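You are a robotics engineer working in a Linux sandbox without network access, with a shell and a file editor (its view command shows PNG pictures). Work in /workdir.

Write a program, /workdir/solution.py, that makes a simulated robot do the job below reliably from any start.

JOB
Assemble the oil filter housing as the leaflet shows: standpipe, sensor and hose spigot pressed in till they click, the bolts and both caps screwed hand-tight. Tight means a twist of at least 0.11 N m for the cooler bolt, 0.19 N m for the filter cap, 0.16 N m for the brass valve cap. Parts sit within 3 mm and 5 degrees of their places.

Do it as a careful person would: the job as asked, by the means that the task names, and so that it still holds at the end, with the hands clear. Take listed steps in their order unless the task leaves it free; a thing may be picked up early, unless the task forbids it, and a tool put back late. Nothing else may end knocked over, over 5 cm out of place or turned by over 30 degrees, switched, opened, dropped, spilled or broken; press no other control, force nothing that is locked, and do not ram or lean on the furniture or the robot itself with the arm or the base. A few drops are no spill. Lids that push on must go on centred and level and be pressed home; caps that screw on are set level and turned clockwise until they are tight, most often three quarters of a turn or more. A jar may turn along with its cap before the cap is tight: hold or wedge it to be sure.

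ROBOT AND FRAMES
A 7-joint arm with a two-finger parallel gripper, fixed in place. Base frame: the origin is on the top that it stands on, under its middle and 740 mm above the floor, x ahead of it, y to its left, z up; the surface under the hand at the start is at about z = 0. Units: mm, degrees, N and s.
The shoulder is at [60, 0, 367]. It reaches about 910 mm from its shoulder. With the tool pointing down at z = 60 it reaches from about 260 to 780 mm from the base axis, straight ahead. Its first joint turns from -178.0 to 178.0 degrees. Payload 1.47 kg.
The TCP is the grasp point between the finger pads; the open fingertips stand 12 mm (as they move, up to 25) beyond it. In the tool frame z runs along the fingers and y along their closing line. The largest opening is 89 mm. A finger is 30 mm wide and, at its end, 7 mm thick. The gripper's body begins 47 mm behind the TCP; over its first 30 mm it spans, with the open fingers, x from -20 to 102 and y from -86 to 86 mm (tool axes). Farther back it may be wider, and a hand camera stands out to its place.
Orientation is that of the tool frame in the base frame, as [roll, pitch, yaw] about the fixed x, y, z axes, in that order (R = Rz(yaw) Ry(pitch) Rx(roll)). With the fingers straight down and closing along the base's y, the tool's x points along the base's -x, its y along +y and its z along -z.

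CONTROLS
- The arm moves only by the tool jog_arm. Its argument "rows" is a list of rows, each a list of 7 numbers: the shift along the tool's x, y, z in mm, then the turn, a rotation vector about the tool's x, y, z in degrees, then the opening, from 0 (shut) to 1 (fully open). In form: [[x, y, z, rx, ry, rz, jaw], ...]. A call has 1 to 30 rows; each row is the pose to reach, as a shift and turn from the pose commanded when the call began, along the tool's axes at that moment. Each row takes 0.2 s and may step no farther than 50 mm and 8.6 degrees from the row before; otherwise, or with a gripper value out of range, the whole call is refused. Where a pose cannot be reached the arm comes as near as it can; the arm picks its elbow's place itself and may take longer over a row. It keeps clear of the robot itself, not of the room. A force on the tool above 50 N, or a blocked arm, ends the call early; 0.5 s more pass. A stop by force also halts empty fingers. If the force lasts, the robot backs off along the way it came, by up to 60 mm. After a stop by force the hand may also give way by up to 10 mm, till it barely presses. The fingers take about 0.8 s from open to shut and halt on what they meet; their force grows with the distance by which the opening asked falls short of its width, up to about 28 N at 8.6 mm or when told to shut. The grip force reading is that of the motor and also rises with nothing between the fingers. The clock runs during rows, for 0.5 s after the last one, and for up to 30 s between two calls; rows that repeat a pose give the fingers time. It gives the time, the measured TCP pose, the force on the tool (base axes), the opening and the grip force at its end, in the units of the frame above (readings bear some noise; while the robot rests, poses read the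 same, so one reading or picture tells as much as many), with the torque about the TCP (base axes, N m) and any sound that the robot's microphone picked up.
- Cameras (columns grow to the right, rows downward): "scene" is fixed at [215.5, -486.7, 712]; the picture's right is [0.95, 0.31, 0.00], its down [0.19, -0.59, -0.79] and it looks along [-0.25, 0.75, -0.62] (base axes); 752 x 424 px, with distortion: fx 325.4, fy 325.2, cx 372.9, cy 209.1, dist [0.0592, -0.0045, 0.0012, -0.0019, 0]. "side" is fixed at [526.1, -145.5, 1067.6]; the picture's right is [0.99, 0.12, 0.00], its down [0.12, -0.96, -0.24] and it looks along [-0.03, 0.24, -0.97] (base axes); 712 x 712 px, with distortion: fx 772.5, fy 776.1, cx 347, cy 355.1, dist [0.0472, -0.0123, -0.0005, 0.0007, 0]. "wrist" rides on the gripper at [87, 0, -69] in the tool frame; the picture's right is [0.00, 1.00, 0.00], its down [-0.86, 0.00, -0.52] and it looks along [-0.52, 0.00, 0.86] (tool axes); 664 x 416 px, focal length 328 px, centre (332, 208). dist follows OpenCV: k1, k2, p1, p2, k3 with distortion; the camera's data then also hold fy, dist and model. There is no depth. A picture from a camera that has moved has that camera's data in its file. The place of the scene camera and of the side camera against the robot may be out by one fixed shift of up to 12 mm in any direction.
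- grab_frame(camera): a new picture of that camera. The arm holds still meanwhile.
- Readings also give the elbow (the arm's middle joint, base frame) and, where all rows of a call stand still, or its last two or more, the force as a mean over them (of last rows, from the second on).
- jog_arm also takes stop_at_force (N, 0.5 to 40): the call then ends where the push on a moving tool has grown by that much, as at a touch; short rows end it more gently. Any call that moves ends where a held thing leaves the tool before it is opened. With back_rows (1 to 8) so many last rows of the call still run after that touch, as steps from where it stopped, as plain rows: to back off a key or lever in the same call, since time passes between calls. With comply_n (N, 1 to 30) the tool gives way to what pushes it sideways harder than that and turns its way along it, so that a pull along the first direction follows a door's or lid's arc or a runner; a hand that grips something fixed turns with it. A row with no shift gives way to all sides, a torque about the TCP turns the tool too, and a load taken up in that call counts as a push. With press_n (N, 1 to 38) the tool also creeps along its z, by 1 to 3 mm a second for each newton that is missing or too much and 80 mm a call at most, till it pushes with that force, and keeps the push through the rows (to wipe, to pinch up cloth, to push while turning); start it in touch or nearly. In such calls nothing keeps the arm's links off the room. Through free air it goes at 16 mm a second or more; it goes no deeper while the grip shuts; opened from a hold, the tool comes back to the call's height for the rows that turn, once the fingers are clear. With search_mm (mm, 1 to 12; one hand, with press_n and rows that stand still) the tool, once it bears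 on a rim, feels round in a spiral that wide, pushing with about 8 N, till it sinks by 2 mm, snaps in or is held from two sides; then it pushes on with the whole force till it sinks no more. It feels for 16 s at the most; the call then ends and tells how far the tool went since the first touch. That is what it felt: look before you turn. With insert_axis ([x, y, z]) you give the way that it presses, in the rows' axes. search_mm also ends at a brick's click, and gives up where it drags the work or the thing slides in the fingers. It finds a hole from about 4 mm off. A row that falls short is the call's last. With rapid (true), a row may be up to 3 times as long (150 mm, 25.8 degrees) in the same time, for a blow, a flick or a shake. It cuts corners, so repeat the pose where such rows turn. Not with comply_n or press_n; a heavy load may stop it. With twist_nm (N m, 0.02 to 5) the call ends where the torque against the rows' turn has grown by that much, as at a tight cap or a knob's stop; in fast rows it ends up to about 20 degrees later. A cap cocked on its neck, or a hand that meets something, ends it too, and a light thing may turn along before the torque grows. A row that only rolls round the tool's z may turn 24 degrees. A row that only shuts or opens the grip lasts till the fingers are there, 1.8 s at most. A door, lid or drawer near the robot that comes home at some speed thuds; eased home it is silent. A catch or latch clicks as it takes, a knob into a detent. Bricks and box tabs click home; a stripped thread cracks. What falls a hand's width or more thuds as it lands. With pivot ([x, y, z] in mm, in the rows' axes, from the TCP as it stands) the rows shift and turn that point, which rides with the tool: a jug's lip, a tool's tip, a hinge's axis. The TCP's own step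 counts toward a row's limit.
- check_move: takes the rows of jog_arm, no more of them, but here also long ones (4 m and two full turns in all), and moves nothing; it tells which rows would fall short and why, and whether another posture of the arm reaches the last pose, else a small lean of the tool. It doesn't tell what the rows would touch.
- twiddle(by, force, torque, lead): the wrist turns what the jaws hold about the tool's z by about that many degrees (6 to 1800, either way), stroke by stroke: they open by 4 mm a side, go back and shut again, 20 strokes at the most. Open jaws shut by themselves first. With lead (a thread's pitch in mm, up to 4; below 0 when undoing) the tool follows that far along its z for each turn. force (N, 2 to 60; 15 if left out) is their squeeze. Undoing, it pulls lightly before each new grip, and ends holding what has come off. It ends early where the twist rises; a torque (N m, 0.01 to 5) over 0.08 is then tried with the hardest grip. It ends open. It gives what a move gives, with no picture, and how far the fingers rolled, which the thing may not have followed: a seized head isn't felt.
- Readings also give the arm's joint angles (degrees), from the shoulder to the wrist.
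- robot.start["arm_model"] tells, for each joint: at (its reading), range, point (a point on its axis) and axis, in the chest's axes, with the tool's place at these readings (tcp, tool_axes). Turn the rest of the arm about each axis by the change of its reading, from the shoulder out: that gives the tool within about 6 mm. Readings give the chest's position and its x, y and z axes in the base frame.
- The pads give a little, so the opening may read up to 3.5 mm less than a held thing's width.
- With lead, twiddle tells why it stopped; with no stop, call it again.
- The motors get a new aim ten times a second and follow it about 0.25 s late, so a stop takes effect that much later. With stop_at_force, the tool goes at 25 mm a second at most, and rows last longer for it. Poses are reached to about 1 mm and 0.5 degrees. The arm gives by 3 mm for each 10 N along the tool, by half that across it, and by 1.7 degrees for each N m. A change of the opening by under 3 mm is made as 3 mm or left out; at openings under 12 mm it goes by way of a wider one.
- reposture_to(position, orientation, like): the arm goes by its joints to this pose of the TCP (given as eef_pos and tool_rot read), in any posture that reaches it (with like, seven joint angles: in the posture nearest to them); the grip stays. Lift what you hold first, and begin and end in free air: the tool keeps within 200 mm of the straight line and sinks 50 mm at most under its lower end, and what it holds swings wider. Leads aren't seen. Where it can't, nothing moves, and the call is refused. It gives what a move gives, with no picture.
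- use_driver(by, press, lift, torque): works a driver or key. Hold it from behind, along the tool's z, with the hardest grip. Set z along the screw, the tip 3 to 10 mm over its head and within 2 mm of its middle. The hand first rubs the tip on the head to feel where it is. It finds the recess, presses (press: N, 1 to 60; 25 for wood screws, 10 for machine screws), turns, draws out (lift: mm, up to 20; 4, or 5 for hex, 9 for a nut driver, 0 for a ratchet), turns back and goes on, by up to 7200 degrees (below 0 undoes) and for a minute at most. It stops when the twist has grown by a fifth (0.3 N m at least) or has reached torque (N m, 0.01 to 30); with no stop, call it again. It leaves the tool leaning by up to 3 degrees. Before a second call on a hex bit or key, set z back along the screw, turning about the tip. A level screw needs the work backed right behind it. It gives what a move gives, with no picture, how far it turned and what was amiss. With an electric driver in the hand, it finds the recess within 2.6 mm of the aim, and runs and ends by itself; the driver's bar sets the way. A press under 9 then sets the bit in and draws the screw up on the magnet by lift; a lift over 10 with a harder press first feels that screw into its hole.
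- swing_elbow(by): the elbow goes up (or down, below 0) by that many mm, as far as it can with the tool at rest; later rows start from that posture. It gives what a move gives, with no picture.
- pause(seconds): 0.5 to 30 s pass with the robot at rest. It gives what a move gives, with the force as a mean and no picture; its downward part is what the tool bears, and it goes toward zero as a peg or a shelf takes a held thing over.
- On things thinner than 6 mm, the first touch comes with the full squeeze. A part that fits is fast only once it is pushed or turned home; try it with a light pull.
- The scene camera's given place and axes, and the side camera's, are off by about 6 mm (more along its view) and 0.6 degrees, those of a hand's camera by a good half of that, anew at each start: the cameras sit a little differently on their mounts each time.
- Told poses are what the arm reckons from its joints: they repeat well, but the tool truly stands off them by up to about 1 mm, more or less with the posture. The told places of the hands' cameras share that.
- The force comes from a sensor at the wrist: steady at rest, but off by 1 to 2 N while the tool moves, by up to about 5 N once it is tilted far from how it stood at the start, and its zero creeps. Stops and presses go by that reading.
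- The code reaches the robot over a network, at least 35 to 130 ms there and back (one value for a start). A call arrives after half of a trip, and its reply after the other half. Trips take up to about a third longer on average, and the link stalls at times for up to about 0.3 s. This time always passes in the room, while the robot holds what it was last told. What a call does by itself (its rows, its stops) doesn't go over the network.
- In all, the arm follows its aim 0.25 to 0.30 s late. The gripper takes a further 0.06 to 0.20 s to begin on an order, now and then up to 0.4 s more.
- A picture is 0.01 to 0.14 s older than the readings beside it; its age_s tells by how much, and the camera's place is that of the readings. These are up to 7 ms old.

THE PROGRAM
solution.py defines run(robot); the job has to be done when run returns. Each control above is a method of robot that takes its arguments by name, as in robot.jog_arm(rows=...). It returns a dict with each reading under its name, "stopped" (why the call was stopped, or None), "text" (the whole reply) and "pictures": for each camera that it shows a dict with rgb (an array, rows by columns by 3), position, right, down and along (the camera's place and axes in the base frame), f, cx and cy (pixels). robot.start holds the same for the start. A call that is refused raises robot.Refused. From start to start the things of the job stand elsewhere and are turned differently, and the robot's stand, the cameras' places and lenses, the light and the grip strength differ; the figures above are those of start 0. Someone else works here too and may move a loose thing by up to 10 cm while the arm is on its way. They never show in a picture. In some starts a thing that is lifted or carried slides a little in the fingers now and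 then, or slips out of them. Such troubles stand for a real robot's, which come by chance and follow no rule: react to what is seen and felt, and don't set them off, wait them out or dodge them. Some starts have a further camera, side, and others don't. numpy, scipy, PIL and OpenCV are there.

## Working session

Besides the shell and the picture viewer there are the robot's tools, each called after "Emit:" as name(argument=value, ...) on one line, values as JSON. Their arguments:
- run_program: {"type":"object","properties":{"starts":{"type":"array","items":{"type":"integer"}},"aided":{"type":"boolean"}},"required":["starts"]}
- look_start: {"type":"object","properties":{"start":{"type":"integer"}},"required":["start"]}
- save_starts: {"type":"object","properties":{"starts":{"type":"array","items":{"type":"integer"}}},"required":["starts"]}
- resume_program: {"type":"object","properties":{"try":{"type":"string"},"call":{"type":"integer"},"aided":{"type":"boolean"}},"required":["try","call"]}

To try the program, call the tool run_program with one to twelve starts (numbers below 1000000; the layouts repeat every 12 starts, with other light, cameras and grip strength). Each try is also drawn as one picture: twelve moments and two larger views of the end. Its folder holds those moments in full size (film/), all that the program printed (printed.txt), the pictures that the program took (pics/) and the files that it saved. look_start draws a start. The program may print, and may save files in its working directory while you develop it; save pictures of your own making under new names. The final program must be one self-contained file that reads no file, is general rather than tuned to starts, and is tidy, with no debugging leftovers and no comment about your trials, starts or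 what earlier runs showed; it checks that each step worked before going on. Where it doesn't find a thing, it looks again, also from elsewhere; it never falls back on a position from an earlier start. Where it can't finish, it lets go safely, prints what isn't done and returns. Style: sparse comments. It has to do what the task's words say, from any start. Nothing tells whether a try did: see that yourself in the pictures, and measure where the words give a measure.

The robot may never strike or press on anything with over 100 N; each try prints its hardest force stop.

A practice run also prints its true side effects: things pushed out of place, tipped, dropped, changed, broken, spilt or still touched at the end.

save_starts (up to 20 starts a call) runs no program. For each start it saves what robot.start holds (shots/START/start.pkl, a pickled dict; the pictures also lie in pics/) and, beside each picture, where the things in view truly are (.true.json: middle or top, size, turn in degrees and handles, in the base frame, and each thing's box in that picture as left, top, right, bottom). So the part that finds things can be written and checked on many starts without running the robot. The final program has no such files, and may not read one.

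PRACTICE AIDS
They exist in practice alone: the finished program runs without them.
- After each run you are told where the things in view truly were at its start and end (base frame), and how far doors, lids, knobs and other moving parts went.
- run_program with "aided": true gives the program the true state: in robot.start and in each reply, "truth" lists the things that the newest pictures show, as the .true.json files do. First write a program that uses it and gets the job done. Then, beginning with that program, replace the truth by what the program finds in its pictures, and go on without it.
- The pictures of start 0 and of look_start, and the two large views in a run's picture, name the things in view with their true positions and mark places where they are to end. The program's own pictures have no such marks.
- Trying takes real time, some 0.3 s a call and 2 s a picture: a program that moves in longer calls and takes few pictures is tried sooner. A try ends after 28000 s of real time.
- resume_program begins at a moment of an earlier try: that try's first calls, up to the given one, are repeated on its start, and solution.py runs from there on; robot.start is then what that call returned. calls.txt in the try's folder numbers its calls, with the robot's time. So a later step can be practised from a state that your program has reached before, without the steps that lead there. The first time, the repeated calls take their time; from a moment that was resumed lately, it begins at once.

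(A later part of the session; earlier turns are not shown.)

```bash
cd /workdir; grep '^##' runs/025_start41/trace.txt | cut -c1-200 | grep -v "found \|examined"
```

```text
## [17] calibration [ 0.47 -0.29  2.54  0.15  0.09 -0.17  0.54  1.75  0.01  0.21] 5 0.24 0.16
## [17] calibration [ 0.44 -0.28  2.54  0.16  0.1  -0.18 -0.    0.    0.01  0.01] 5 0.24 0.16
## [19] station [355.55 284.77   0.  ] 0.01769862497028131 rack 1.0
## [37] PLAN orange seal -1.1 lean 0 to [-32. -20.  41.] 
## [43] confirm orange seal 0.89 [-0.47 -0.01  0.  ] 0.0
## [47] shut 19.6 of 21 4.1 [0.  0.  0.2] at [ 0.22 -0.17  0.32]
## [50] lifted 19.6 [0.3 0.1 0.3]
## [54] in hand [-0.9 -0.   1.1  1.9] [0.93 0.31] [0.95 0.31] <truth [-0.4, 0.2, -0.7] tilt 0>
## [56] inserted orange seal short 1.3 foot [-31.59 -19.79  42.3 ] [0.  0.1 0. ]
## [95] press orange seal first 4.9 4.7:5/2 3.4:6/1 2.9:9/2 1.9:13/3 0.5:14/3 0.4:14/3 -0.3:16/3 -0.8:16/3 -1.9:17/4 -2.5:15/2 -2.7:17/3 -3.4:18/3 -1.8:9/2! -1.3:15/5 -1.8:17/5 -2.3:17/5 -2.9:19/4 -3.
## [98] FITTED orange seal <truth [-0.6, 0.2, 0.0] tilt 0> t 159.0
## [98] PLAN orange seal -1.1 lean 0 to [32. 20. 41.] 
## [102] confirm orange seal 0.92 [ 0.09 -0.24  0.  ] 0.0
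## [106] shut 19.2 of 21 3.7 [ 0.2 -0.2  0.4] at [ 0.08  0.12 -0.38]
## [109] lifted 18.8 [ 0.  -0.3  0.1]
## [114] in hand [-1.  -0.   0.4  1.2] [0.9  0.28] [0.95 0.28] <truth [-0.2, 0.2, 0.2] tilt 0>
## [116] inserted orange seal short 1.5 foot [32.03 20.04 42.8 ] [-0.3 -0.5  0.2]
## [137] press orange seal first 4.8 4.7:4/2 3.4:5/1 2.6:8/2 2.2:12/4 0.8:11/2 -0.4:14/3 -1.3:14/3 -2.3:13/3 -2.6:16/4 -2.6:15/3 -3.0:17/4 -4.2:28/8 
## [140] FITTED orange seal <truth [-0.5, 0.2, 0.0] tilt 0> t 219.4
## [140] PLAN green seal -1.6 lean 0 to [ 32. -20.  41.] 
## [145] confirm green seal 0.91 [-0.16 -0.5   0.  ] 0.0
## [149] shut 15.6 of 17 5.8 [ 0.2 -0.2  0.1] at [-0.04 -0.27 -0.2 ]
## [152] lifted 15.6 [ 0.3 -0.4  0. ]
## [157] in hand [ 1.7 -0.   1.4 -0.3] [0.07 0.25] [0.66 0.24] <truth [0.2, 0.5, -2.9] tilt 0>
## [159] inserted green seal short 6.0 foot [ 32.66 -19.6   47.1 ] [ 0.  -0.4 -0.2]
## [182] press green seal first 4.8 4.3:4/1 3.9:6/1 3.0:10/3 0.8:7/2 0.3:11/3 -0.5:12/2 -1.7:14/3 -1.8:16/4 -2.2:19/3 -2.7:17/3 -3.1:20/3 -3.4:22/3 -3.6:24/4 -3.7:26/4 
## [185] FITTED green seal <truth [-0.6, 0.2, 0.0] tilt 0> t 284.0
## [185] PLAN green seal -1.6 lean 0 to [-32.  20.  41.] 
## [189] confirm green seal 0.93 [-0.13 -0.13  0.  ] 0.0
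## [193] shut 16.0 of 17 4.6 [ 0.1 -0.5  0.1] at [ 0.36 -0.06  0.3 ]
## [196] lifted 16.0 [ 0.3 -0.5 -0.1]
## [201] in hand [-0.7 -0.1  0.9  0.4] [0.87 0.25] [0.81 0.25] <truth [-0.8, 0.5, 0.5] tilt 0>
## [203] inserted green seal short 1.2 foot [-32.07  20.33  42.2 ] [ 0.1 -0.3  0.4]
## [224] press green seal first 4.5 4.1:4/2 2.7:5/1 1.8:8/2 0.7:9/2 -1.1:11/4 -2.2:12/3 -2.6:10/2 -3.3:20/6 -3.4:21/6 -3.5:22/6 -3.7:25/7 -3.8:26/6 
## [227] FITTED green seal <truth [-0.5, 0.2, 0.0] tilt 0> t 343.7
## [229] inspected cooler 0.94 [-0.14 -0.65  0.  ] rise 90 <truth [-0.0, 0.1, 0.5] tilt 0>
## [229] PLAN cooler -4.5 lean 0 to [ 0.   0.  43.7] 
## [233] confirm cooler 0.85 [0.62 0.2  0.  ] 0.0
## [237] shut 56.8 of 57 28.2 [-0.2 -0.2  0.3] at [0.34 0.05 0.2 ]
## [240] lifted 56.8 [-0.2 -0.4 -4.6]
## [245] in hand [ 0.2 -0.  -1.4 -0.3] [0.54 0.69] [0.61 0.67] <truth [0.2, 0.0, 0.5] tilt 0>
## [247] inserted cooler short 0.6 foot [-0.52 -0.02 44.31] [-0.5 -0.2 -4.2]
## [253] inspected cooler 0.88 [-0.4  -0.02  0.  ] rise 90 <truth [0.8, 0.3, 0.8] tilt 0>
## [253] seated cooler [-0.41 -0.01  0.  ] 0.01
## [253] FITTED cooler <truth [0.8, 0.3, 0.8] tilt 0> t 383.3
## [259] inspected bolt 0.91 [ 0.2   0.02 -0.37] rise 1 <truth [-0.1, -0.4, 0.9] tilt 90>
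## [266] inspected bolt 0.88 [-0.16  0.4   0.22] rise -3 <truth [-0.8, 0.0, 0.6] tilt 90>
## [272] inspected bolt 0.86 [ 0.2  -0.38 -0.07] rise 1 <truth [-0.6, -0.1, 0.8] tilt 90>
## [277] inspected bolt 0.88 [-0.14 -0.23  0.05] rise 11 <truth [-0.3, -0.0, -0.3] tilt 75>
## [277] PLAN bolt 3.9 lean 90 to [-66. -28.  44.] stage
## [281] confirm bolt 0.86 [-0.82  0.19 -0.  ] 0.2
## [285] shut 14.4 of 14 27.8 [-0.3 -0.6 -0.2] at [ 0.25 -0.25  0.29]
## [288] lifted 14.4 [-0.2 -0.6 -0.5]
## [295] in hand [ 0.2 -0.1 -0.4  2.9] [0.84 0.41] [0.9  0.39] <truth [-0.7, -0.0, 0.0] tilt 4>
## [297] inserted bolt short 0.3 foot [-65.82 -28.23  44.35] [-1.1  0.5  0.1]
## [301] PLAN bolt -2.0 lean 12 to [-66.  28.  44.] 
## [308] confirm bolt 0.9 [ 1.46  0.57 -0.  ] 0.0
## [312] shut 13.1 of 14 27.6 [-0.2 -0.8  0. ] at [-0.07 -0.1  -0.02]
## [315] lifted 13.1 [-0.3 -0.3 -0.3]
## [319] in hand [-0.6 -0.   0.6 -3. ] [0.81 0.41] [0.85 0.39] <truth [-1.5, 0.2, -0.3] tilt 0>
## [321] inserted bolt short -0.0 foot [-65.4  27.8  44. ] [ 0.7 -0.7 -0.4]
## [331] screw grip 13.1 [-1.1 -0.2 -0.2] arc 360 [ 60.5  15.4  -5.9 145.8   4.5  19.1  10.6]
## [332] twiddle 1080.0 None [289.4 312.6  87.2] [-0.4 -0.3 -0.3] [0.03, -0.05, -0.01] 19.9 176.4
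## [333] twiddle 1027.0 the twist at the wrist rose to the torque asked for [289.4 313.   82.3] [-0.5 -0.1 -0.4] [0.01, -0.06, -0.01] 19.9 126.5
## [340] top 0.2
## [343] FITTED bolt <truth [-0.5, 0.3, 0.0] tilt 0> t 657.0
## [343] PLAN bolt 4.8 lean 83 to [ 66. -28.  44.] 
## [348] confirm bolt 0.95 [-0.14 -0.22  0.  ] 0.7
## [352] shut 14.8 of 14 28.1 [-0.2 -0.1  0.1] at [ 0.18 -0.19  0.02]
## [355] lifted 14.8 [-0.4 -0.1 -0.6]
## [360] in hand [-1.1 -0.1 -1.1  0.6] [0.72 0.39] [0.97 0.39] <truth [0.3, 0.2, -0.1] tilt 1>
## [362] inserted bolt short 0.1 foot [ 65.39 -28.15  44.14] [-2.1  0.2 -0.4]
## [375] screw grip 14.8 [-1.3  0.5 -0.2] arc 360 [ 41.1  22.   -5.2 134.3   4.6  23.7  -7.8]
## [376] twiddle 1080.0 None [421.1 256.2  86.2] [-1.  -0.3 -0.4] [0.04, -0.14, -0.01] 22.4 155.4
## [377] twiddle 920.0 None [422.5 256.7  83.2] [-0.9 -0.2 -0.4] [0.02, -0.12, -0.02] 22.0 174.2
## [378] twiddle 131.0 the twist at the wrist rose to the torque asked for [421.4 256.8  82.9] [-0.9 -0.2 -0.1] [0.02, -0.14, -0.01] 19.9 93.9
## [385] top 0.2
## [388] FITTED bolt <truth [-0.6, 0.2, 0.0] tilt 0> t 869.6
## [388] SNATCH bolt 2.4 width 31.0 47.0 [ 0.93  0.21 19.2 ]
## [392] confirm bolt 0.87 [-0.21 -0.16 -0.  ] 1.5
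## [396] shut 30.0 of 31.0 28.5 [-1.2 -0.1  0.1] at [-0.14 -0.08 -0.24]
## [399] lifted 30.0 [-0.8 -0.3 -0.3]
## [408] put down -0.2 [ 49.26 385.8    8.98] 4.70629051099583
## [413] inspected bolt 0.95 [ 1.77 -2.16  0.11] rise -1 <truth [-1.0, -0.6, 0.7] tilt 90>
## [413] PLAN bolt 4.9 lean 83 to [66. 28. 44.] 
## [417] confirm bolt 0.96 [ 0.18 -0.1  -0.  ] 0.1
## [421] shut 13.1 of 14 27.8 [-0.9  0.   0.1] at [-0.07 -0.08 -0.06]
## [424] lifted 13.1 [-0.9 -0.2 -0.2]
## [431] in hand [-0.5 -0.  -0.2  4.9] [0.66 0.36] [0.83 0.32] <truth [0.7, 0.0, -0.6] tilt 5>
## [433] inserted bolt short 10.9 foot [66.17 27.83 54.84] [-1.8  0.7  1.5]
## [434] searched -2.2 [66.77 26.92 42.26] [-1.7  0.7  1.7] stopped in row 3: it sank and bears again, or is held from two sides; the commanded pose is now the measured one
## [445] screw grip 13.7 [-1.9  0.4  0.3] arc 360 [ 49.7  26.6  -8.3 126.4   8.   27.4  -4.8]
## [446] twiddle 1080.0 None [421.9 311.9  87.2] [-1.  -0.3  0.1] [0.05, -0.17, -0.01] 20.7 159.9
## [447] twiddle 920.0 None [421.3 312.4  84.6] [-1.  -0.5 -0.1] [0.07, -0.16, -0.01] 19.9 175.1
## [448] twiddle 131.0 the twist at the wrist rose to the torque asked for [421.5 312.9  84.1] [-1.1 -0.5  0.2] [0.07, -0.18, -0.01] 19.9 122.0
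## [455] top 0.3
## [458] FITTED bolt <truth [-0.5, 0.2, 0.0] tilt 0> t 1129.3
## [458] PLAN bolt 5.8 lean 90 to [-66. -28.  44.] 
## [464] confirm bolt 0.9 [-0.16  0.48 -0.  ] 1.0
## [468] shut 0.0 of 14 20.5 [-1.  -0.6  0.2] at [ 0.51 -0.02  0.1 ]
## [472] TROUBLE bolt the fingers did not close on the part
## [482] inspected bolt 0.25 [3.14 1.48 0.02] rise -3 <truth [63.0, -77.8, 0.6] tilt 90>
## [488] inspected bolt 0.96 [ 0.01 -0.05  0.02] rise 0 <truth [-0.3, -0.4, 0.8] tilt 90>
## [488] PLAN bolt 4.4 lean 90 to [-66. -28.  44.] 
## [495] TROUBLE bolt there is no free way for the arm
## [495] PLAN bolt 4.4 lean 90 to [-66. -28.  44.] 
## [499] confirm bolt 0.93 [-0.15  0.16 -0.  ] 0.7
## [503] shut 13.1 of 14 28.0 [-0.9 -0.5 -0.1] at [-0.23 -0.07  0.34]
## [506] lifted 12.7 [-1.1 -0.7 -0.5]
## [513] in hand [-0.2 -0.  -0.9 -4.4] [0.68 0.36] [0.81 0.39] <truth [-0.8, -0.4, -2.0] tilt 1>
## [515] inserted bolt short 1.7 foot [-65.89 -27.37  45.73] [-1.8  0.1  1. ]
## [528] screw grip 14.8 [-2.8  1.3  0. ] arc 360 [ 53.7   9.9  -4.8 154.7   3.   15.5   5.9]
## [529] twiddle 1080.0 None [289.4 256.9  86.1] [-0.9 -0.6 -0.2] [0.09, -0.16, -0.01] 22.4 172.7
## [530] twiddle 910.0 None [289.4 257.1  82. ] [-0.8 -0.5 -0.3] [0.08, -0.12, -0.01] 22.8 176.5
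## [531] twiddle 182.0 the twist at the wrist rose to the torque asked for [288.5 256.7  81.4] [-1.  -0.7 -0.6] [0.09, -0.17, -0.01] 19.9 40.2
## [538] top 0.2
## [541] FITTED bolt <truth [-0.6, 0.3, 0.0] tilt 0> t 1407.7
## [541] SNATCH sensor 2.1 width 22.0 38.0 [-5.41 -0.02 19.54]
## [546] confirm sensor 0.89 [ 0.13  0.22 -0.  ] 0.8
## [550] shut 22.0 of 22.0 28.0 [-0.6 -0.7 -0.2] at [0.65 0.01 0.18]
## [553] lifted 22.0 [-0.8 -0.9 -0.8]
## [564] put down -0.2 [ 48.78 386.24  11.58] 5.478343161602442
## [569] inspected sensor 0.88 [ 0.51 -0.53  0.  ] rise -7 <truth [-0.3, 0.3, -0.3] tilt 96>
## [569] PLAN sensor 5.5 lean 83 to [-19. -68.  31.] 
## [574] confirm sensor 0.8 [-0.02  0.06 -0.  ] 0.1
## [578] shut 18.1 of 17.6 27.4 [-0.9 -0.7  0.1] at [-0.09 -0.23 -0.64]
## [581] lifted 18.1 [-1.  -0.8 -0.7]
## [586] in hand [-0.7  0.1 -0.4  1.6] [0.45 0.3 ] [0.64 0.3 ] <truth [-0.7, 0.3, -0.2] tilt 1>
## [588] inserted sensor short 0.4 foot [-18.62 -68.45  31.37] [-1.7 -0.2  0.7]
## [601] press sensor first 1.7 1.6:5/3 1.5:9/3 0.6:13/5 heard
## [604] FITTED sensor <truth [-0.6, 0.2, 0.5] tilt 0> t 1516.1
## [609] inspected spigot 0.89 [-0.1  -0.19 -0.02] rise -7 
## [609] PLAN spigot 4.0 lean 76 to [ 43.  -68.   32.5] 
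## [613] confirm spigot 0.93 [0.83 0.08 0.  ] 0.5
## [617] shut 17.3 of 18 27.9 [-0.8 -0.8  0. ] at [ 0.58  0.37 -0.69]
## [620] lifted 17.3 [-0.5 -0.5 -0.2]
## [625] in hand [-0.8 -0.   0.  -1.1] [0.95 0.25] [0.99 0.25] 
## [627] inserted spigot short -0.1 foot [ 43.13 -68.32  32.41] [-1.7  0.   0.3]
## [644] press spigot first 2.4 2.3:4/3 2.2:9/4 2.1:13/5 2.0:17/6 1.9:21/6 1.7:23/5 0.9:27/9 heard
## [647] FITTED spigot  t 1583.9
## [653] inspected standpipe 0.89 [-0.33  0.26 -0.02] rise -4 <truth [0.3, 0.5, 0.1] tilt 95>
## [653] PLAN standpipe 4.6 lean 83 to [-145.     0.    35.2] 
## [657] confirm standpipe 0.81 [-0.02  0.47  0.  ] 0.1
## [661] shut 19.6 of 20.2 27.5 [-1.  -1.  -0.4] at [ 0.42 -0.28 -0.21]
## [664] lifted 19.6 [-1.  -0.9 -1. ]
## [671] in hand [ 0.  -0.   0.1  1.5] [0.86 0.16] [0.87 0.18] <truth [-0.8, 0.3, -0.4] tilt 0>
## [674] inserted standpipe short 0.4 foot [-145.06    0.13   35.66] [-1.5  0.2 -0.3]
## [691] press standpipe first 1.5 1.3:4/2 1.3:8/3 1.1:13/3 1.0:16/3 0.9:18/3 0.1:28/12 heard
## [694] FITTED standpipe <truth [-0.5, 0.3, 0.0] tilt 0> t 1657.0
## [694] PLAN piston -2.0 lean 0 to [-89. -68.  44.] 
## [699] confirm piston 0.97 [-0.07  0.4   0.  ] 0.0
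## [703] shut 14.1 of 14 27.9 [-1.1 -0.9 -0.8] at [0.21 0.15 0.23]
## [706] lifted 14.1 [-1.  -0.8 -1.2]
## [711] in hand [-0.7 -0.3 -0.  -3.9] [0.76 0.3 ] [0.68 0.3 ] <truth [-0.7, 0.2, 0.1] tilt 0>
## [713] inserted piston short 1.1 foot [-88.84 -67.42  48.1 ] [-1.2 -0.7 -0.2]
## [728] press piston first 4.3 4.1:4/2 3.2:7/2 1.5:7/2 1.4:12/3 1.3:15/4 1.2:16/3 
## [731] FITTED piston <truth [-0.6, 0.3, 1.0] tilt 4> t 1711.2
## [731] PLAN spring -3.3 lean 0 to [-89. -68.  64.] 
## [737] confirm spring 0.75 [ 1.37 -0.58 -0.  ] 0.0
## [741] shut 13.1 of 13 16.2 [-1.3 -0.6 -0.5] at [-0.32  0.04 -0.25]
## [744] lifted 13.1 [-0.8 -0.6 -0.5]
## [750] in hand [1.1 0.1 0.9 0.7] [0.07 0.15] [0.52 0.17] <truth [0.2, -0.5, -4.6] tilt 0>
## [752] inserted spring short 6.5 foot [-89.02 -67.69  70.5 ] [-1.  -0.1  0.1]
## [755] TROUBLE spring the part did not go into its seat
## [763] put down 2.2 [458.25  49.89  12.7 ] 1.6804169098356319
## [765] inspected spring 0.8 [-0.38 -0.35 -0.  ] rise 90 <truth [0.1, -0.5, -2.7] tilt 0>
## [765] PLAN spring -3.3 lean 0 to [-89. -68.  64.] 
## [770] confirm spring 0.83 [ 1.52 -1.28 -0.  ] 0.0
## [774] shut 13.1 of 13 16.6 [-1.  -1.  -0.6] at [ 0.03  0.5  -0.07]
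## [777] lifted 13.1 [-0.9 -0.9 -0.9]
## [781] in hand [ 0.2 -0.1  0.2 -0. ] [0.46 0.19] [0.46 0.19] <truth [-1.1, -0.7, -3.5] tilt 0>
## [783] inserted spring short 11.7 foot [-89.27 -68.07  76.02] [-0.9 -0.9 -0.4]
## [786] TROUBLE spring the part did not go into its seat
## [794] PLAN spring -3.3 lean 0 to [-89. -68.  64.] 
## [799] confirm spring 0.83 [-0.06  0.21  0.  ] 0.0
## [803] shut 13.1 of 13 16.7 [-0.9 -1.3 -0.5] at [-0.01  0.1   0.05]
## [806] lifted 13.1 [-1.  -1.  -0.7]
## [810] in hand [-0.7 -0.   0.9 -4.9] [0.61 0.19] [0.76 0.19] <truth [-0.5, 0.4, -0.3] tilt 180>
## [812] inserted spring short 1.8 foot [-88.93 -67.88  65.8 ] [-0.9 -1.1 -0.4]
## [818] inspected spring 0.84 [ 0.34  0.72 -0.  ] rise 90 <truth [0.1, -0.5, 1.5] tilt 177>
## [818] seated spring [ 0.34  0.72 -0.  ] 0
## [818] FITTED spring <truth [0.1, -0.5, 1.5] tilt 177> t 1849.0
## [818] PLAN brass cap -4.3 lean 0 to [-89. -68.  50.] 
## [823] confirm brass cap 0.66 [-0.42  1.01 -0.  ] 0.0
## [827] shut 26.0 of 26 28.2 [-0.5 -0.9  1.1] at [ 0.3  -0.05  0.15]
## [830] lifted 26.0 [-1.1 -1.4 -2. ]
## [835] in hand [ 0.3  0.  -0.2  0.5] [0.46 0.25] [0.49 0.25] <truth [-0.2, -0.5, -0.7] tilt 0>
## [837] inserted brass cap short 4.7 foot [-89.29 -67.87  54.7 ] [-1.1 -1.4 -0.6]
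## [848] screw grip 25.6 [-1.7 -1.2 -0.8] arc 360 [ 38.1   3.9   7.7 163.4  -2.5  12.5 -12. ]
## [849] twiddle 1070.0 None [266.4 216.6  88.3] [-1.1 -1.6 -0.9] [0.23, -0.19, -0.01] 38.8 155.5
## [850] twiddle 308.0 the twist at the wrist rose to the torque asked for [266.2 216.7  86.4] [-1.  -1.4 -0.7] [0.2, -0.17, -0.01] 38.8 97.9
## [857] top 0.2
## [859] FITTED brass cap <truth [-0.6, 0.3, 0.0] tilt 0> t 2010.2
## [859] PLAN filter -4.4 lean 0 to [-145.    0.   48.] 
## [863] confirm filter 0.94 [-0.    0.33  0.  ] 0.0
## [867] shut 46.7 of 47 27.6 [-0.9 -1.5 -0.6] at [-0.09  0.13 -0.43]
## [870] lifted 46.7 [-0.9 -1.4 -1.8]
## [875] in hand [ 0.6  0.2 -0.5 -0.9] [0.78 0.67] [0.8  0.67] <truth [0.2, 0.0, 0.4] tilt 0>
## [878] inserted filter short 0.2 foot [-145.52   -0.1    48.2 ] [-1.1 -1.4 -1.2]
## [890] press filter first 0.3 0.2:4/3 0.2:7/4 0.2:9/4 
## [893] FITTED filter <truth [-0.5, 0.3, 0.0] tilt 0> t 2071.2
## [901] inspected filter cap 0.59 [-0.63  0.1   0.  ] rise -4 <truth [-0.7, 0.1, 0.3] tilt 94>
## [998] PLAN filter cap 1.2 lean 55 to [-145.    0.   73.] 
## [1004] confirm filter cap 0.69 [ 0.84  0.73 -0.  ] 0.6
## [1008] shut 58.0 of 58.5 27.5 [-1.1 -1.9 -0.4] at [-0.46 -0.23  0.32]
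## [1011] lifted 58.0 [-0.9 -1.9 -1.7]
## [1018] in hand [-1.6  0.1  0.  -0.4] [0.1  0.37] [0.76 0.35] <truth [0.6, 0.1, 0.2] tilt 0>
## [1021] inserted filter cap short 0.5 foot [-145.28    0.11   73.49] [-1.5 -1.  -3.7]
## [1033] screw grip 32.5 [-3.5 -0.9 -0.6] arc 360 [ 49.6 -10.3  13.4 158.4   4.4  31.6 -21. ]
## [1034] twiddle 1033.0 the twist at the wrist rose to the torque asked for [210.7 285.1 158.1] [-1.2 -1.7 -1. ] [0.24, -0.2, -0.01] 49.2 88.8
## [1041] top 0.2
## [1044] FITTED filter cap <truth [-0.5, 0.3, 0.0] tilt 0> t 2385.7
## [1046] END cpu 100 t 2389.6 pictures 118
```

```bash
cd /workdir && grep -v '^##' runs/025_start41/trace.txt | grep -i "force\|blocked" | grep -v "stop_at_force\|twiddle\|mean force: \[[^|]*$" | cut -c1-330 | head; ls runs/025_start41; grep -n -i "[0-9][0-9][0-9] N\|above 50" runs/025_start41/trace.txt | cut -c1-300 | head
```

```text
434 949.9 jog_arm (array([0., 0., 0., 0., 0., 0., 0.]), 3) {'press_n': 10, 'search_mm': 5, 'insert_axis': [-0.9927573419294456, -2.7755575615628914e-17, 0.12013683883464721]} p [441.6 301.8  82.2] F [-1.7  0.7  1.7] M [-0.08, -0.17, -0.04] gap 13.1 27.4 stopped in row 3: it sank and bears again, or is held from two sides; the co
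601 1512.6 jog_arm (array([ 0.24, -0.19,  2.  ,  0.  ,  0.  ,  0.  ,  0.  ]), 3) {} p [336.7 216.8  96.4] F [-3.7 -2.9 12.8] M [0.04, -0.08, -0.01] gap 0.0 22.1  mean force: [-3.59, -3.03, 12.74] | heard: snap
644 1580.4 jog_arm (array([ 0.41, -0.36,  1.  ,  0.  ,  0.  ,  0.  ,  0.  ]), 3) {} p [398.6 216.3 104.2] F [-7.7 -5.2 27. ] M [0.08, 0.05, -0.03] gap 0.0 22.4  mean force: [-7.59, -5.58, 26.83] | heard: snap
691 1653.5 jog_arm (array([ 0.18, -0.24,  2.  ,  0.  ,  0.  ,  0.  ,  0.  ]), 3) {} p [210.8 285.  142.4] F [ -5.6 -10.3  28.2] M [-0.11, -0.02, 0.0] gap 0.0 21.5  mean force: [-5.16, -9.86, 27.76] | heard: snap
calls.txt
film
film.png
pics
printed.txt
solution.py
state.pkl
trace.txt
views.pkl
113:85 143.3 jog_arm (array([-0.48,  0.02,  1.  ,  0.  ,  0.  ,  0.  ,  0.  ]), 3) {} p [324.4 265.7  72.4] F [0.9 0.1 9. ] M [0.16, -0.06, 0.0] gap 0.0 21.6 stopped in row 3: the force on the tool passed its limit at 128 N (the readings are from after the stop); the  mean force: [-2.92, -2.9, 23.31
```

```bash
cd /workdir && ls -la --time-style=full-iso runs/025_start41 runs/025_start42 | cut -c30-120; grep -h "passed its limit\|blocked" runs/025_start4*/trace.txt | cut -c1-300; sed -n 100,125p runs/025_start41/trace.txt | cut -c1-260
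```

```text
 4096 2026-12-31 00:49:08.499913686 +0000 .
 4096 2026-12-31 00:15:38.475828906 +0000 ..
23123 1970-01-01 00:00:00.000000000 +0000 calls.txt
 4096 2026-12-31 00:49:08.419913682 +0000 film
19838 1970-01-01 00:00:00.000000000 +0000 film.png
12288 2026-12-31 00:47:07.006230387 +0000 pics
  342 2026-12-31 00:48:30.050268975 +0000 printed.txt
22445 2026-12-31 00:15:37.409816633 +0000 solution.py
09913 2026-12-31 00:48:31.838128524 +0000 state.pkl
72320 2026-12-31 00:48:31.838128524 +0000 trace.txt
48601 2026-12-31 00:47:07.023908562 +0000 views.pkl



 4096 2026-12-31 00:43:36.699899691 +0000 .
 4096 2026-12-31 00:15:38.475828906 +0000 ..
23077 1970-01-01 00:00:00.000000000 +0000 calls.txt
 4096 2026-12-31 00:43:36.631899688 +0000 film
82426 1970-01-01 00:00:00.000000000 +0000 film.png
12288 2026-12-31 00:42:35.980272704 +0000 pics
 1320 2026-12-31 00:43:10.049677603 +0000 printed.txt
22445 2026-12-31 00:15:38.483467601 +0000 solution.py
08069 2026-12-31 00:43:12.962151516 +0000 state.pkl
73901 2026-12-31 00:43:12.962151516 +0000 trace.txt
16262 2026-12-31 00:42:35.999897131 +0000 views.pkl
78 134.3 jog_arm (array([-0.3 , -0.03,  1.  ,  0.  ,  0.  ,  0.  ,  0.  ]), 3) {} p [324.1 265.4  74.5] F [-1.9 -1.6  8.6] M [-0.06, 0.03, -0.02] gap 0.0 21.6 stopped in row 3: the force on the tool passed its limit at 71 N (the readings are from after the stop); the c mean force: [-3.43, -3.47, 23.
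85 143.3 jog_arm (array([-0.48,  0.02,  1.  ,  0.  ,  0.  ,  0.  ,  0.  ]), 3) {} p [324.4 265.7  72.4] F [0.9 0.1 9. ] M [0.16, -0.06, 0.0] gap 0.0 21.6 stopped in row 3: the force on the tool passed its limit at 128 N (the readings are from after the stop); the  mean force: [-2.92, -2.9, 23.31]
91 150.6 jog_arm (array([-0.45, -0.04,  0.99,  0.  ,  0.  ,  0.  ,  0.  ]), 3) {} p [325.6 265.9  74.8] F [-1.7 -2.6  8.7] M [-0.07, 0.04, -0.02] gap 0.0 21.1 stopped in row 3: the force on the tool passed its limit at 53 N (the readings are from after the stop); the c mean force: [-5.86, -2.87, 30.
103 173.3 jog_arm (array([ 0.01, -0.03,  2.  ,  0.  ,  0.  ,  0.  ,  0.  ]), 3) {} p [381.7 -76.8  74. ] F [-1.2  0.5  5.7] M [-0.03, 0.0, 0.0] gap 0.0 22.1 stopped in row 2: the force on the tool passed its limit at 86 N (the readings are from after the stop); the c 
105 176.3 jog_arm (array([-0.08, -0.15,  2.  ,  0.  ,  0.  ,  0.  ,  0.  ]), 3) {} p [381.7 -77.   73.9] F [-1.2  0.4  5.7] M [-0.03, -0.02, 0.01] gap 0.0 21.9 stopped in row 3: the force on the tool passed its limit at 58 N (the readings are from after the stop); the c mean force: [-2.02, 0.76, 12.
107 179.2 jog_arm (array([-0.18, -0.21,  2.  ,  0.  ,  0.  ,  0.  ,  0.  ]), 3) {} p [382.4 -77.4  72.5] F [ 0.7 -0.1  2.9] M [-0.03, 0.03, -0.01] gap 0.0 22.3 stopped in row 3: the force on the tool passed its limit at 140 N (the readings are from after the stop); the  mean force: [-1.64, 0.67, 11.
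110 183.8 jog_arm (array([-0.2 , -0.19,  2.  ,  0.  ,  0.  ,  0.  ,  0.  ]), 3) {} p [383.  -77.3  73.7] F [-0.9 -0.3  8.2] M [-0.07, -0.01, 0.0] gap 0.0 21.7 stopped in row 3: the force on the tool passed its limit at 146 N (the readings are from after the stop); the  mean force: [-3.6, 1.13, 15.6]
113 187.0 jog_arm (array([-0.08, -0.16,  2.  ,  0.  ,  0.  ,  0.  ,  0.  ]), 3) {} p [383.1 -77.7  73.8] F [ 0.3 -0.6  6.4] M [-0.03, -0.01, 0.0] gap 0.0 22.5 stopped in row 1: the force on the tool passed its limit at 50 N (the readings are from after the stop); the c 
115 189.3 jog_arm (array([-0.17, -0.24,  2.  ,  0.  ,  0.  ,  0.  ,  0.  ]), 3) {} p [381.9 -77.3  73.7] F [-1.5  1.   9.7] M [-0.01, 0.03, -0.02] gap 0.0 21.9 stopped in row 3: the force on the tool passed its limit at 50 N (the readings are from after the stop); the c mean force: [-4.48, 3.07, 23.
117 191.9 jog_arm (array([-0.09, -0.09,  2.  ,  0.  ,  0.  ,  0.  ,  0.  ]), 3) {} p [381.7 -77.3  72.9] F [-3.9  1.5 15. ] M [0.02, 0.09, -0.03] gap 0.0 21.6 stopped in row 3: the force on the tool passed its limit at 65 N (the readings are from after the stop); the c mean force: [-4.0, 0.8, 16.83]
120 195.3 jog_arm (array([-0.33, -0.31,  1.  ,  0.  ,  0.  ,  0.  ,  0.  ]), 3) {} p [381.5 -77.1  73.1] F [-0.1  0.4  4.3] M [-0.06, -0.04, 0.01] gap 0.0 21.8 stopped in row 2: the force on the tool passed its limit at 50 N (the readings are from after the stop); the c 
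122 197.7 jog_arm (array([-0.18, -0.16,  2.  ,  0.  ,  0.  ,  0.  ,  0.  ]), 3) {} p [381.7 -77.3  73.5] F [-0.5  0.5  6.6] M [-0.07, -0.01, 0.0] gap 0.0 22.1 stopped in row 3: the force on the tool passed its limit at 98 N (the readings are from after the stop); the c mean force: [-5.12, 1.1, 20.0]
124 200.3 jog_arm (array([-0.21, -0.19,  2.  ,  0.  ,  0.  ,  0.  ,  0.  ]), 3) {} p [382.2 -77.4  73.9] F [-1.7 -0.3  7.8] M [-0.06, -0.01, -0.01] gap 0.0 22.4 stopped in row 3: the force on the tool passed its limit at 50 N (the readings are from after the stop); the c mean force: [-3.92, 1.22, 16
126 202.8 jog_arm (array([-0.21, -0.19,  2.  ,  0.  ,  0.  ,  0.  ,  0.  ]), 3) {} p [382.8 -77.7  73.7] F [-1.7 -1.2  8.2] M [-0.1, 0.0, 0.02] gap 0.0 22.6 stopped in row 3: the force on the tool passed its limit at 88 N (the readings are from after the stop); the c mean force: [-3.09, 0.64, 13.26]
236 365.6 jog_arm (array([-0.39, -0.24,  1.  ,  0.  ,  0.  ,  0.  ,  0.  ]), 3) {} p [454.7 -93.3  76.1] F [-0.8  0.8  2. ] M [0.0, 0.0, 0.0] gap 0.0 21.8 stopped in row 3: the force on the tool passed its limit at 50 N (the readings are from after the stop); the c mean force: [-4.35, 0.7, 19.13]
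250 382.8 jog_arm (array([-0.26, -0.23,  1.  ,  0.  ,  0.  ,  0.  ,  0.  ]), 3) {} p [456.  -94.2  74. ] F [-2.3  1.2  7.7] M [-0.02, 0.11, -0.02] gap 0.0 22.9 stopped in row 3: the force on the tool passed its limit at 98 N (the readings are from after the stop); the c mean force: [-4.99, 2.21, 23.
348 521.4 jog_arm (array([0.21, 0.34, 1.  , 0.  , 0.  , 0.  , 0.  ]), 3) {} p [409.8 -47.4  74.3] F [-3.   0.8  9.1] M [-0.06, 0.01, -0.03] gap 0.0 21.6 stopped in row 3: the force on the tool passed its limit at 50 N (the readings are from after the stop); the c mean force: [-4.32, 0.44, 25.69]
72 126.8 jog_arm (array([-0.27, -0.05,  1.  ,  0.  ,  0.  ,  0.  ,  0.  ]), 3) {} p [323.8 265.3  76. ] F [-2.5 -1.9 15.6] M [-0.03, 0.06, 0.0] gap 0.0 22.5  mean force: [-2.51, -2.04, 15.76]
73 128.1 jog_arm (array([-0.31, -0.07,  1.  ,  0.  ,  0.  ,  0.  ,  0.  ]), 3) {} p [323.8 265.3  75.5] F [-2.6 -2.2 16. ] M [-0.03, 0.09, 0.0] gap 0.0 22.1  mean force: [-2.75, -2.26, 16.2]
74 129.3 jog_arm (array([-0.34, -0.06,  1.  ,  0.  ,  0.  ,  0.  ,  0.  ]), 3) {} p [324.  265.2  74.4] F [-3.  -2.5 16.8] M [-0.04, 0.11, 0.0] gap 0.0 21.8  mean force: [-3.31, -2.74, 17.52]
75 130.6 jog_arm (array([-0.39, -0.07,  1.  ,  0.  ,  0.  ,  0.  ,  0.  ]), 3) {} p [323.7 265.4  73.8] F [-1.5 -1.5 15.4] M [0.0, 0.04, 0.0] gap 0.0 22.1  mean force: [-1.77, -1.8, 16.65]
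76 131.8 jog_arm (array([-0.21, -0.02,  1.  ,  0.  ,  0.  ,  0.  ,  0.  ]), 3) {} p [323.7 265.4  73.6] F [-2.  -2.  17.2] M [-0.02, 0.06, 0.01] gap 0.0 22.0  mean force: [-1.96, -1.89, 17.13]
77 133.1 jog_arm (array([-0.28, -0.02,  1.  ,  0.  ,  0.  ,  0.  ,  0.  ]), 3) {} p [323.8 265.4  72.9] F [-2.2 -2.1 17.8] M [-0.02, 0.06, 0.0] gap 0.0 22.1  mean force: [-2.55, -2.44, 18.96]
78 134.3 jog_arm (array([-0.3 , -0.03,  1.  ,  0.  ,  0.  ,  0.  ,  0.  ]), 3) {} p [324.1 265.4  74.5] F [-1.9 -1.6  8.6] M [-0.06, 0.03, -0.02] gap 0.0 21.6 stopped in row 3: the force on the tool passed its limit at 71 N (the readings are from after the sto
79 135.6 jog_arm (array([-0.26, -0.04,  2.  ,  0.  ,  0.  ,  0.  ,  0.  ]), 3) {} p [324.1 265.4  75. ] F [-3.9 -3.7 15.2] M [-0.11, 0.14, -0.02] gap 0.0 22.0  mean force: [-3.84, -3.62, 14.91]
80 136.8 jog_arm (array([-0.54, -0.06,  1.  ,  0.  ,  0.  ,  0.  ,  0.  ]), 3) {} p [324.  265.3  74.5] F [-3.1 -3.5 16.7] M [-0.11, 0.1, 0.0] gap 0.0 22.1  mean force: [-3.23, -3.51, 17.12]
81 138.1 jog_arm (array([-0.47, -0.01,  1.  ,  0.  ,  0.  ,  0.  ,  0.  ]), 3) {} p [324.  265.3  74. ] F [-3.1 -3.5 16.8] M [-0.1, 0.1, -0.02] gap 0.0 21.9  mean force: [-3.1, -3.54, 17.19]
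82 139.3 jog_arm (array([-0.47, -0.01,  1.  ,  0.  ,  0.  ,  0.  ,  0.  ]), 3) {} p [324.3 265.4  73.4] F [-3.4 -2.7 18.8] M [-0.11, 0.18, -0.03] gap 0.0 21.9  mean force: [-3.51, -2.67, 18.49]
83 140.6 jog_arm (array([-0.43, -0.09,  1.  ,  0.  ,  0.  ,  0.  ,  0.  ]), 3) {} p [324.3 265.4  73.1] F [-3.7 -2.6 18.8] M [-0.1, 0.11, 0.0] gap 0.0 22.3  mean force: [-3.56, -2.62, 18.85]
84 141.8 jog_arm (array([-0.44, -0.12,  1.  ,  0.  ,  0.  ,  0.  ,  0.  ]), 3) {} p [324.2 265.6  72.9] F [-2.9 -3.8 21.2] M [-0.13, 0.17, 0.0] gap 0.0 22.1  mean force: [-2.88, -3.54, 20.31]
85 143.3 jog_arm (array([-0.48,  0.02,  1.  ,  0.  ,  0.  ,  0.  ,  0.  ]), 3) {} p [324.4 265.7  72.4] F [0.9 0.1 9. ] M [0.16, -0.06, 0.0] gap 0.0 21.6 stopped in row 3: the force on the tool passed its limit at 128 N (the readings are from after the stop); 
86 144.6 jog_arm (array([0.04, 0.06, 2.  , 0.  , 0.  , 0.  , 0.  ]), 3) {} p [324.9 265.9  74.7] F [-0.7 -1.1  9.7] M [-0.06, 0.01, 0.0] gap 0.0 21.5  mean force: [-1.48, -1.98, 11.54]
87 145.8 jog_arm (array([-0.15,  0.01,  2.  ,  0.  ,  0.  ,  0.  ,  0.  ]), 3) {} p [325.  266.   74.1] F [-1.9 -2.5 13.1] M [-0.08, 0.06, 0.0] gap 0.0 22.7  mean force: [-1.99, -2.63, 13.54]
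88 147.1 jog_arm (array([-0.33,  0.01,  1.  ,  0.  ,  0.  ,  0.  ,  0.  ]), 3) {} p [325.  266.   73.7] F [-2.3 -1.9 15.1] M [-0.08, 0.05, 0.0] gap 0.0 22.4  mean force: [-2.55, -2.19, 15.8]
89 148.3 jog_arm (array([-0.31, -0.06,  1.  ,  0.  ,  0.  ,  0.  ,  0.  ]), 3) {} p [325.  266.   73.6] F [-2.6 -2.4 16. ] M [-0.06, 0.07, -0.01] gap 0.0 22.4  mean force: [-2.66, -2.23, 16.17]
90 149.6 jog_arm (array([-0.36, -0.05,  1.  ,  0.  ,  0.  ,  0.  ,  0.  ]), 3) {} p [325.  266.1  73.2] F [-3.1 -3.1 17.8] M [-0.05, 0.05, -0.01] gap 0.0 22.4  mean force: [-3.18, -2.93, 18.24]
91 150.6 jog_arm (array([-0.45, -0.04,  0.99,  0.  ,  0.  ,  0.  ,  0.  ]), 3) {} p [325.6 265.9  74.8] F [-1.7 -2.6  8.7] M [-0.07, 0.04, -0.02] gap 0.0 21.1 stopped in row 3: the force on the tool passed its limit at 53 N (the readings are from after the sto
92 151.9 jog_arm (array([-0.32,  0.03,  2.  ,  0.  ,  0.  ,  0.  ,  0.  ]), 3) {} p [325.6 266.   75. ] F [-3.6 -3.6 14.9] M [-0.12, 0.09, -0.02] gap 0.0 22.5  mean force: [-3.38, -3.49, 14.16]
93 153.1 jog_arm (array([-0.51, -0.05,  1.  ,  0.  ,  0.  ,  0.  ,  0.  ]), 3) {} p [325.5 265.9  74.7] F [-2.3 -2.9 14.9] M [-0.09, 0.07, -0.01] gap 0.0 22.2  mean force: [-2.29, -3.07, 14.84]
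94 154.4 jog_arm (array([-0.38,  0.01,  1.  ,  0.  ,  0.  ,  0.  ,  0.  ]), 3) {} p [325.5 265.9  74.3] F [-2.  -2.8 15. ] M [-0.08, 0.09, -0.03] gap 0.0 21.6  mean force: [-2.19, -2.98, 14.84]
95 155.6 jog_arm (array([-0.35,  0.03,  1.  ,  0.  ,  0.  ,  0.  ,  0.  ]), 3) {} p [325.5 266.2  73.7] F [-2.6 -3.4 16.7] M [-0.12, 0.07, -0.01] gap 0.0 22.1  mean force: [-2.84, -3.65, 17.23]
## [95] press orange seal first 4.9 4.7:5/2 3.4:6/1 2.9:9/2 1.9:13/3 0.5:14/3 0.4:14/3 -0.3:16/3 -0.8:16/3 -1.9:17/4 -2.5:15/2 -2.7:17/3 -3.4:18/3 -1.8:9/2! -1.3:15/5 -1.8:17/5 -2.3:17/5 -2.9:19/4 -3.2:19/5 -3.4:21/5 -3.9:9/1! -1.6:10/1 -2.2:13/3 -2.6:15/3 -2.
96 156.9 jog_arm (array([  0.09,   0.03, -17.47,   0.  ,   0.  ,   0.  ,   0.  ]), 3) {} p [323.7 265.   84.4] F [-0.1 -0.1  0. ] M [0.0, -0.02, 0.0] gap 0.0 20.7  
```

```bash
cd /workdir && grep '^##' runs/025_start42/trace.txt | cut -c1-220 | grep -v "found \|examined" | head -120
```

```text
## [17] calibration [ 0.58  2.05  5.87  0.17  0.23  0.23  2.43 -2.19 -0.1  -0.15] 5 0.24 0.1
## [17] calibration [ 0.53  2.07  5.88  0.18  0.25  0.23  0.    0.01 -0.1   0.  ] 5 0.24 0.1
## [20] station [417.43 -84.52   0.  ] -44.804494310890036 rack 1.0
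## [45] PLAN orange seal -1.1 lean 0 to [-32. -20.  41.] 
## [52] confirm orange seal 0.81 [-0.4   0.37  0.  ] 0.0
## [56] shut 18.9 of 21 2.6 [0.  0.  0.8] at [-0.19  0.31 -0.48]
## [59] lifted 18.9 [ 0.1  0.1 -0.2]
## [60] TROUBLE orange seal the orange seal slipped out of the fingers
## [67] PLAN orange seal -1.1 lean 0 to [-32. -20.  41.] 
## [73] confirm orange seal 0.65 [ 0.4  -0.56  0.  ] 0.0
## [77] shut 19.2 of 21 2.5 [0.  0.3 0.9] at [-0.15 -0.08 -0.08]
## [80] lifted 19.2 [ 0.1  0.3 -0.1]
## [85] in hand [-0.3  0.   1.4  0.9] [0.77 0.27] [0.95 0.3 ] <truth [-0.0, -0.1, -0.0] tilt 0>
## [87] inserted orange seal short 0.6 foot [-31.93 -20.15  41.6 ] [-0.5  0.7  2.3]
## [126] press orange seal first 2.7 2.6:6/2 1.0:6/2 0.0:8/3 -2.1:8/2 -2.7:10/3 -4.5:7/0 -2.3:6/1! -3.4:8/2 -2.4:6/1! -3.1:11/3 -3.8:3/1! -4.4:5/1 -3.2:12/3 -2.6:8/1! -3.1:12/3 -3.9:7/2 -2.5:6/1! -3.6:11/3 -2.6:10/2! -2.
## [129] FITTED orange seal <truth [-0.6, 0.2, 0.0] tilt 0> t 206.1
## [129] PLAN orange seal -1.1 lean 0 to [32. 20. 41.] 
## [134] confirm orange seal 0.91 [-0.37  0.3   0.  ] 0.0
## [138] shut 18.2 of 21 3.7 [0.1 0.  0.3] at [-0.01  0.03 -0.28]
## [142] TROUBLE orange seal the fingers did not close on the part
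## [144] inspected orange seal 0.82 [0.13 0.15 0.  ] rise 90 <truth [0.2, 0.3, -0.0] tilt 0>
## [144] PLAN orange seal 0.9 lean 0 to [32. 20. 41.] 
## [148] confirm orange seal 0.89 [-0.31  0.04  0.  ] 0.0
## [152] shut 18.2 of 21 4.2 [-0.1  0.3  0.9] at [ 0.17 -0.36 -0.18]
## [156] TROUBLE orange seal the fingers did not close on the part
## [162] inspected orange seal 0.79 [0.24 0.55 0.  ] rise 90 <truth [-0.8, -0.3, -0.0] tilt 0>
## [162] SNATCH orange seal 2.0 width 20.0 44.0 [ 5.32 -0.91 19.85]
## [166] confirm orange seal 0.73 [-0.11 -0.1   0.  ] 0.0
## [170] shut 18.2 of 20.0 3.4 [0.1 0.2 0. ] at [-0.12  0.66  0.15]
## [173] lifted 19.8 [ 0.1  0.2 -0.1]
## [183] put down 0.1 [ 375.24 -373.94    8.14] 3.888805267218421
## [185] inspected orange seal 0.87 [-0.12  0.93  0.  ] rise 89 <truth [-0.1, -1.0, -1.1] tilt 0>
## [185] PLAN orange seal -1.1 lean 0 to [32. 20. 41.] 
## [191] confirm orange seal 0.91 [-0.53 -0.8   0.  ] 0.0
## [195] shut 18.2 of 21 3.8 [-0.1  0.3  0.4] at [0.18 0.01 0.18]
## [199] TROUBLE orange seal the fingers did not close on the part
## [201] inspected orange seal 0.9 [-0.41  0.6   0.  ] rise 89 <truth [0.8, -0.8, -1.1] tilt 0>
## [201] PLAN orange seal 0.9 lean 0 to [32. 20. 41.] 
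## [205] confirm orange seal 0.92 [ 0.13 -0.2   0.  ] 0.0
## [209] shut 19.2 of 21 2.7 [0.  0.4 0.6] at [-0.14  0.11  0.18]
## [212] lifted 19.2 [-0.1  0.3 -0.1]
## [217] in hand [-0.7  0.1  1.9  3.5] [0.53 0.3 ] [0.96 0.3 ] <truth [-1.0, -0.0, -0.8] tilt 1>
## [219] inserted orange seal short 1.1 foot [32.08 20.36 42.14] [ 1.   0.4 -1.5]
## [258] press orange seal first 4.6 4.5:4/1 3.3:6/1 2.6:9/2 2.1:13/3 0.9:14/3 0.8:16/4 0.4:18/5 -0.2:2/1! -0.1:9/3 -0.2:14/5 -0.3:13/5 -0.3:16/5 -0.4:18/6 -1.1:18/5 -1.6:18/4 -2.5:18/4 -3.2:17/4 -4.0:19/3 -4.2:20/3 -4.5
## [261] FITTED orange seal <truth [0.8, -0.1, 0.0] tilt 0> t 396.1
## [261] PLAN green seal -1.6 lean 0 to [ 32. -20.  41.] 
## [266] confirm green seal 0.93 [-0.4  -0.35  0.  ] 0.0
## [270] shut 16.0 of 17 4.6 [0.1 0.7 0.6] at [ 0.1  -0.53 -0.3 ]
## [273] lifted 16.0 [0.  0.3 0.2]
## [278] in hand [ 0.7  0.1  0.1 -0.4] [0.84 0.27] [0.91 0.25] <truth [0.0, 1.0, 0.2] tilt 0>
## [280] inserted green seal short 0.9 foot [ 32.58 -20.28  42.1 ] [-0.7 -1.2  2.1]
## [302] press green seal first 2.4 2.2:4/2 0.8:6/3 -0.1:9/4 -1.4:10/4 -2.3:8/3 -3.2:16/5 -3.5:16/3 -3.8:18/4 -4.0:20/5 -4.1:21/5 -4.3:23/5 -4.1:25/5 -4.3:27/6 
## [305] FITTED green seal <truth [-0.0, -0.7, 0.0] tilt 0> t 460.4
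## [305] PLAN green seal -1.6 lean 0 to [-32.  20.  41.] 
## [309] confirm green seal 0.92 [ 0.13 -0.29  0.  ] 0.0
## [313] shut 15.7 of 17 6.5 [0.  0.2 0.4] at [-0.19  0.13  0.1 ]
## [316] lifted 15.7 [-0.3  0.2 -0.1]
## [321] in hand [-0.9 -0.1  1.2  0.1] [0.94 0.27] [0.93 0.25] <truth [-0.5, 0.5, -0.1] tilt 0>
## [323] inserted green seal short 1.3 foot [-31.7   19.67  42.3 ] [ 0.1 -0.1 -1. ]
## [358] press green seal first 5.1 4.7:4/1 3.9:7/2 2.9:8/3 2.7:15/4 2.6:14/4 1.4:15/3 0.9:15/3 0.0:17/3 -0.2:17/3 -1.4:17/3 -1.9:19/4 -2.3:20/3 -2.5:21/4 -3.6:16/1 -3.7:23/4 -2.0:9/3! -1.1:14/4 -1.2:16/5 -1.6:18/5 -1.5:
## [361] FITTED green seal <truth [0.2, -0.2, 0.0] tilt 0> t 537.2
## [363] inspected cooler 0.9 [0.84 1.13 0.  ] rise 90 <truth [-0.4, -1.0, 0.5] tilt 0>
## [363] PLAN cooler -2.5 lean 24 to [ 0.   0.  43.7] 
## [370] confirm cooler 0.98 [ 0.29 -0.01  0.  ] 0.0
## [374] TROUBLE cooler the fingers met something on the way down
## [378] inspected cooler 0.94 [-0.24  0.06  0.  ] rise 90 <truth [-0.3, -1.1, 0.5] tilt 0>
## [378] PLAN cooler -0.5 lean 24 to [ 0.   0.  43.7] 
## [384] confirm cooler 0.96 [ 0.26 -0.1   0.  ] 0.0
## [388] TROUBLE cooler the fingers met something on the way down
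## [392] inspected cooler 0.94 [-0.08 -0.28  0.  ] rise 90 <truth [-0.4, -0.7, 0.5] tilt 0>
## [392] DRAG cooler [ 20.25 -22.13   0.  ] 1.5
## [399] confirm cooler 0.92 [0.28 0.17 0.  ] 0.1
## [403] pressing 4.3 [-1.2  0.9 14.5]
## [404] dragged None [-1.4  1.3 10.8]
## [413] inspected cooler 0.96 [-0.81  0.04  0.  ] rise 90 <truth [-0.1, -0.2, 0.5] tilt 0>
## [413] PLAN cooler -3.6 lean 0 to [ 0.   0.  43.7] 
## [420] confirm cooler 0.9 [ 0.49 -0.14  0.  ] 0.0
## [424] shut 57.0 of 57 27.8 [-1.1  0.4  0.5] at [-0.16 -0.08  0.01]
## [427] lifted 57.0 [-0.4  0.2 -4.4]
## [435] in hand [ 0.4 -0.5 -0.5 -0.3] [0.63 0.57] [0.67 0.59] <truth [-0.1, 0.4, -0.1] tilt 1>
## [437] inserted cooler short 0.8 foot [ 0.53 -0.27 44.51] [ 0.   0.2 -3.5]
## [443] inspected cooler 0.94 [-0.06  0.63  0.  ] rise 90 <truth [-0.4, -1.1, 0.8] tilt 0>
## [443] seated cooler [-0.07  0.65  0.  ] 0.06
## [443] FITTED cooler <truth [-0.4, -1.1, 0.8] tilt 0> t 659.0
## [448] inspected bolt 0.9 [-0.25 -0.51 -0.04] rise 1 <truth [-0.7, -0.2, 0.9] tilt 90>
## [454] inspected bolt 0.88 [-0.22 -0.46 -0.32] rise 3 <truth [-0.4, -0.2, 1.0] tilt 90>
## [460] inspected bolt 0.89 [ 0.18  0.33 -0.06] rise 1 <truth [-0.8, -0.3, 0.9] tilt 90>
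## [464] inspected bolt 0.89 [-0.24  0.2   0.26] rise -3 <truth [0.2, -0.8, 0.5] tilt 90>
## [464] PLAN bolt 4.7 lean 90 to [-66. -28.  44.] stage
## [469] confirm bolt 0.88 [ 0.43 -0.11 -0.  ] 0.9
## [473] shut 14.7 of 14 28.1 [-0.3  0.1  0.3] at [ 0.11  0.11 -0.02]
## [476] lifted 14.7 [-0.3  0.4 -0.3]
## [483] in hand [-0.9 -0.  -0.9 -0. ] [0.8  0.41] [0.95 0.42] <truth [-0.0, -0.1, -0.5] tilt 3>
## [485] inserted bolt short -0.1 foot [-65.91 -28.25  43.86] [-1.5  0.  -2. ]
## [489] PLAN bolt -2.0 lean 12 to [-66.  28.  44.] 
## [494] confirm bolt 0.87 [ 1.61 -1.04 -0.  ] 0.0
## [498] shut 12.8 of 14 27.9 [-0.5  0.   0.4] at [ 0.59  0.3  -0.12]
## [500] TROUBLE bolt the bolt slipped out of the fingers
## [518] PLAN bolt 4.7 lean 90 to [-66. -28.  44.] stage
## [524] confirm bolt 0.9 [-0.32  0.03 -0.  ] 0.8
## [528] shut 14.7 of 14 27.9 [-0.2  0.4  0.2] at [ 0.65 -0.09  0.31]
## [531] lifted 14.7 [-0.1  0.4 -0.1]
## [538] in hand [-1.2  0.2 -0.5  2.2] [0.79 0.41] [0.95 0.39] <truth [-0.7, -0.8, -0.0] tilt 0>
## [539] inserted bolt short 28.9 foot [-66.99 -27.71  72.94] [-0.8 -0.3 -0.4]
## [540] searched 27.1 [-68.57 -32.81  71.2 ] [-0.2 -3.4  9.3] None
## [542] TROUBLE bolt the part did not go into its seat
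## [551] put down 0.1 [ 375.22 -373.9     9.27] 4.7470948753055415
## [555] inspected bolt 0.97 [-1.73 -0.13 -0.83] rise 11 <truth [-0.5, 0.0, -0.3] tilt 75>
## [555] PLAN bolt 4.3 lean 90 to [-66. -28.  44.] stage
## [559] confirm bolt 0.94 [ 0.33 -0.18 -0.  ] 0.5
## [563] shut 12.8 of 14 27.9 [-0.2  0.5  0. ] at [ 0.38 -0.07  0.06]
## [566] lifted 12.8 [ 0.   0.4 -0.2]
## [571] in hand [ 0.1  0.1 -0.1 -0.2] [0.78 0.36] [0.79 0.36] <truth [-0.9, -1.2, -0.1] tilt 5>
## [572] inserted bolt short 28.2 foot [-66.29 -28.1   72.15] [-0.6  0.1 -0.8]
## [573] searched 27.5 [-71.4  -24.69  71.54] [-2.5 -1.5  5.6] None
## [575] TROUBLE bolt the part did not go into its seat
## [586] put down -0.3 [ 375.55 -373.33    7.85] 4.747172197954965
## [590] inspected bolt 0.93 [-1.99 -1.86  1.45] rise -6 <truth [-0.6, -0.8, 0.2] tilt 95>
## [590] PLAN bolt 5.1 lean 90 to [-66. -28.  44.] stage
## [597] confirm bolt 0.9 [ 0.36 -0.09 -0.  ] 0.1
```

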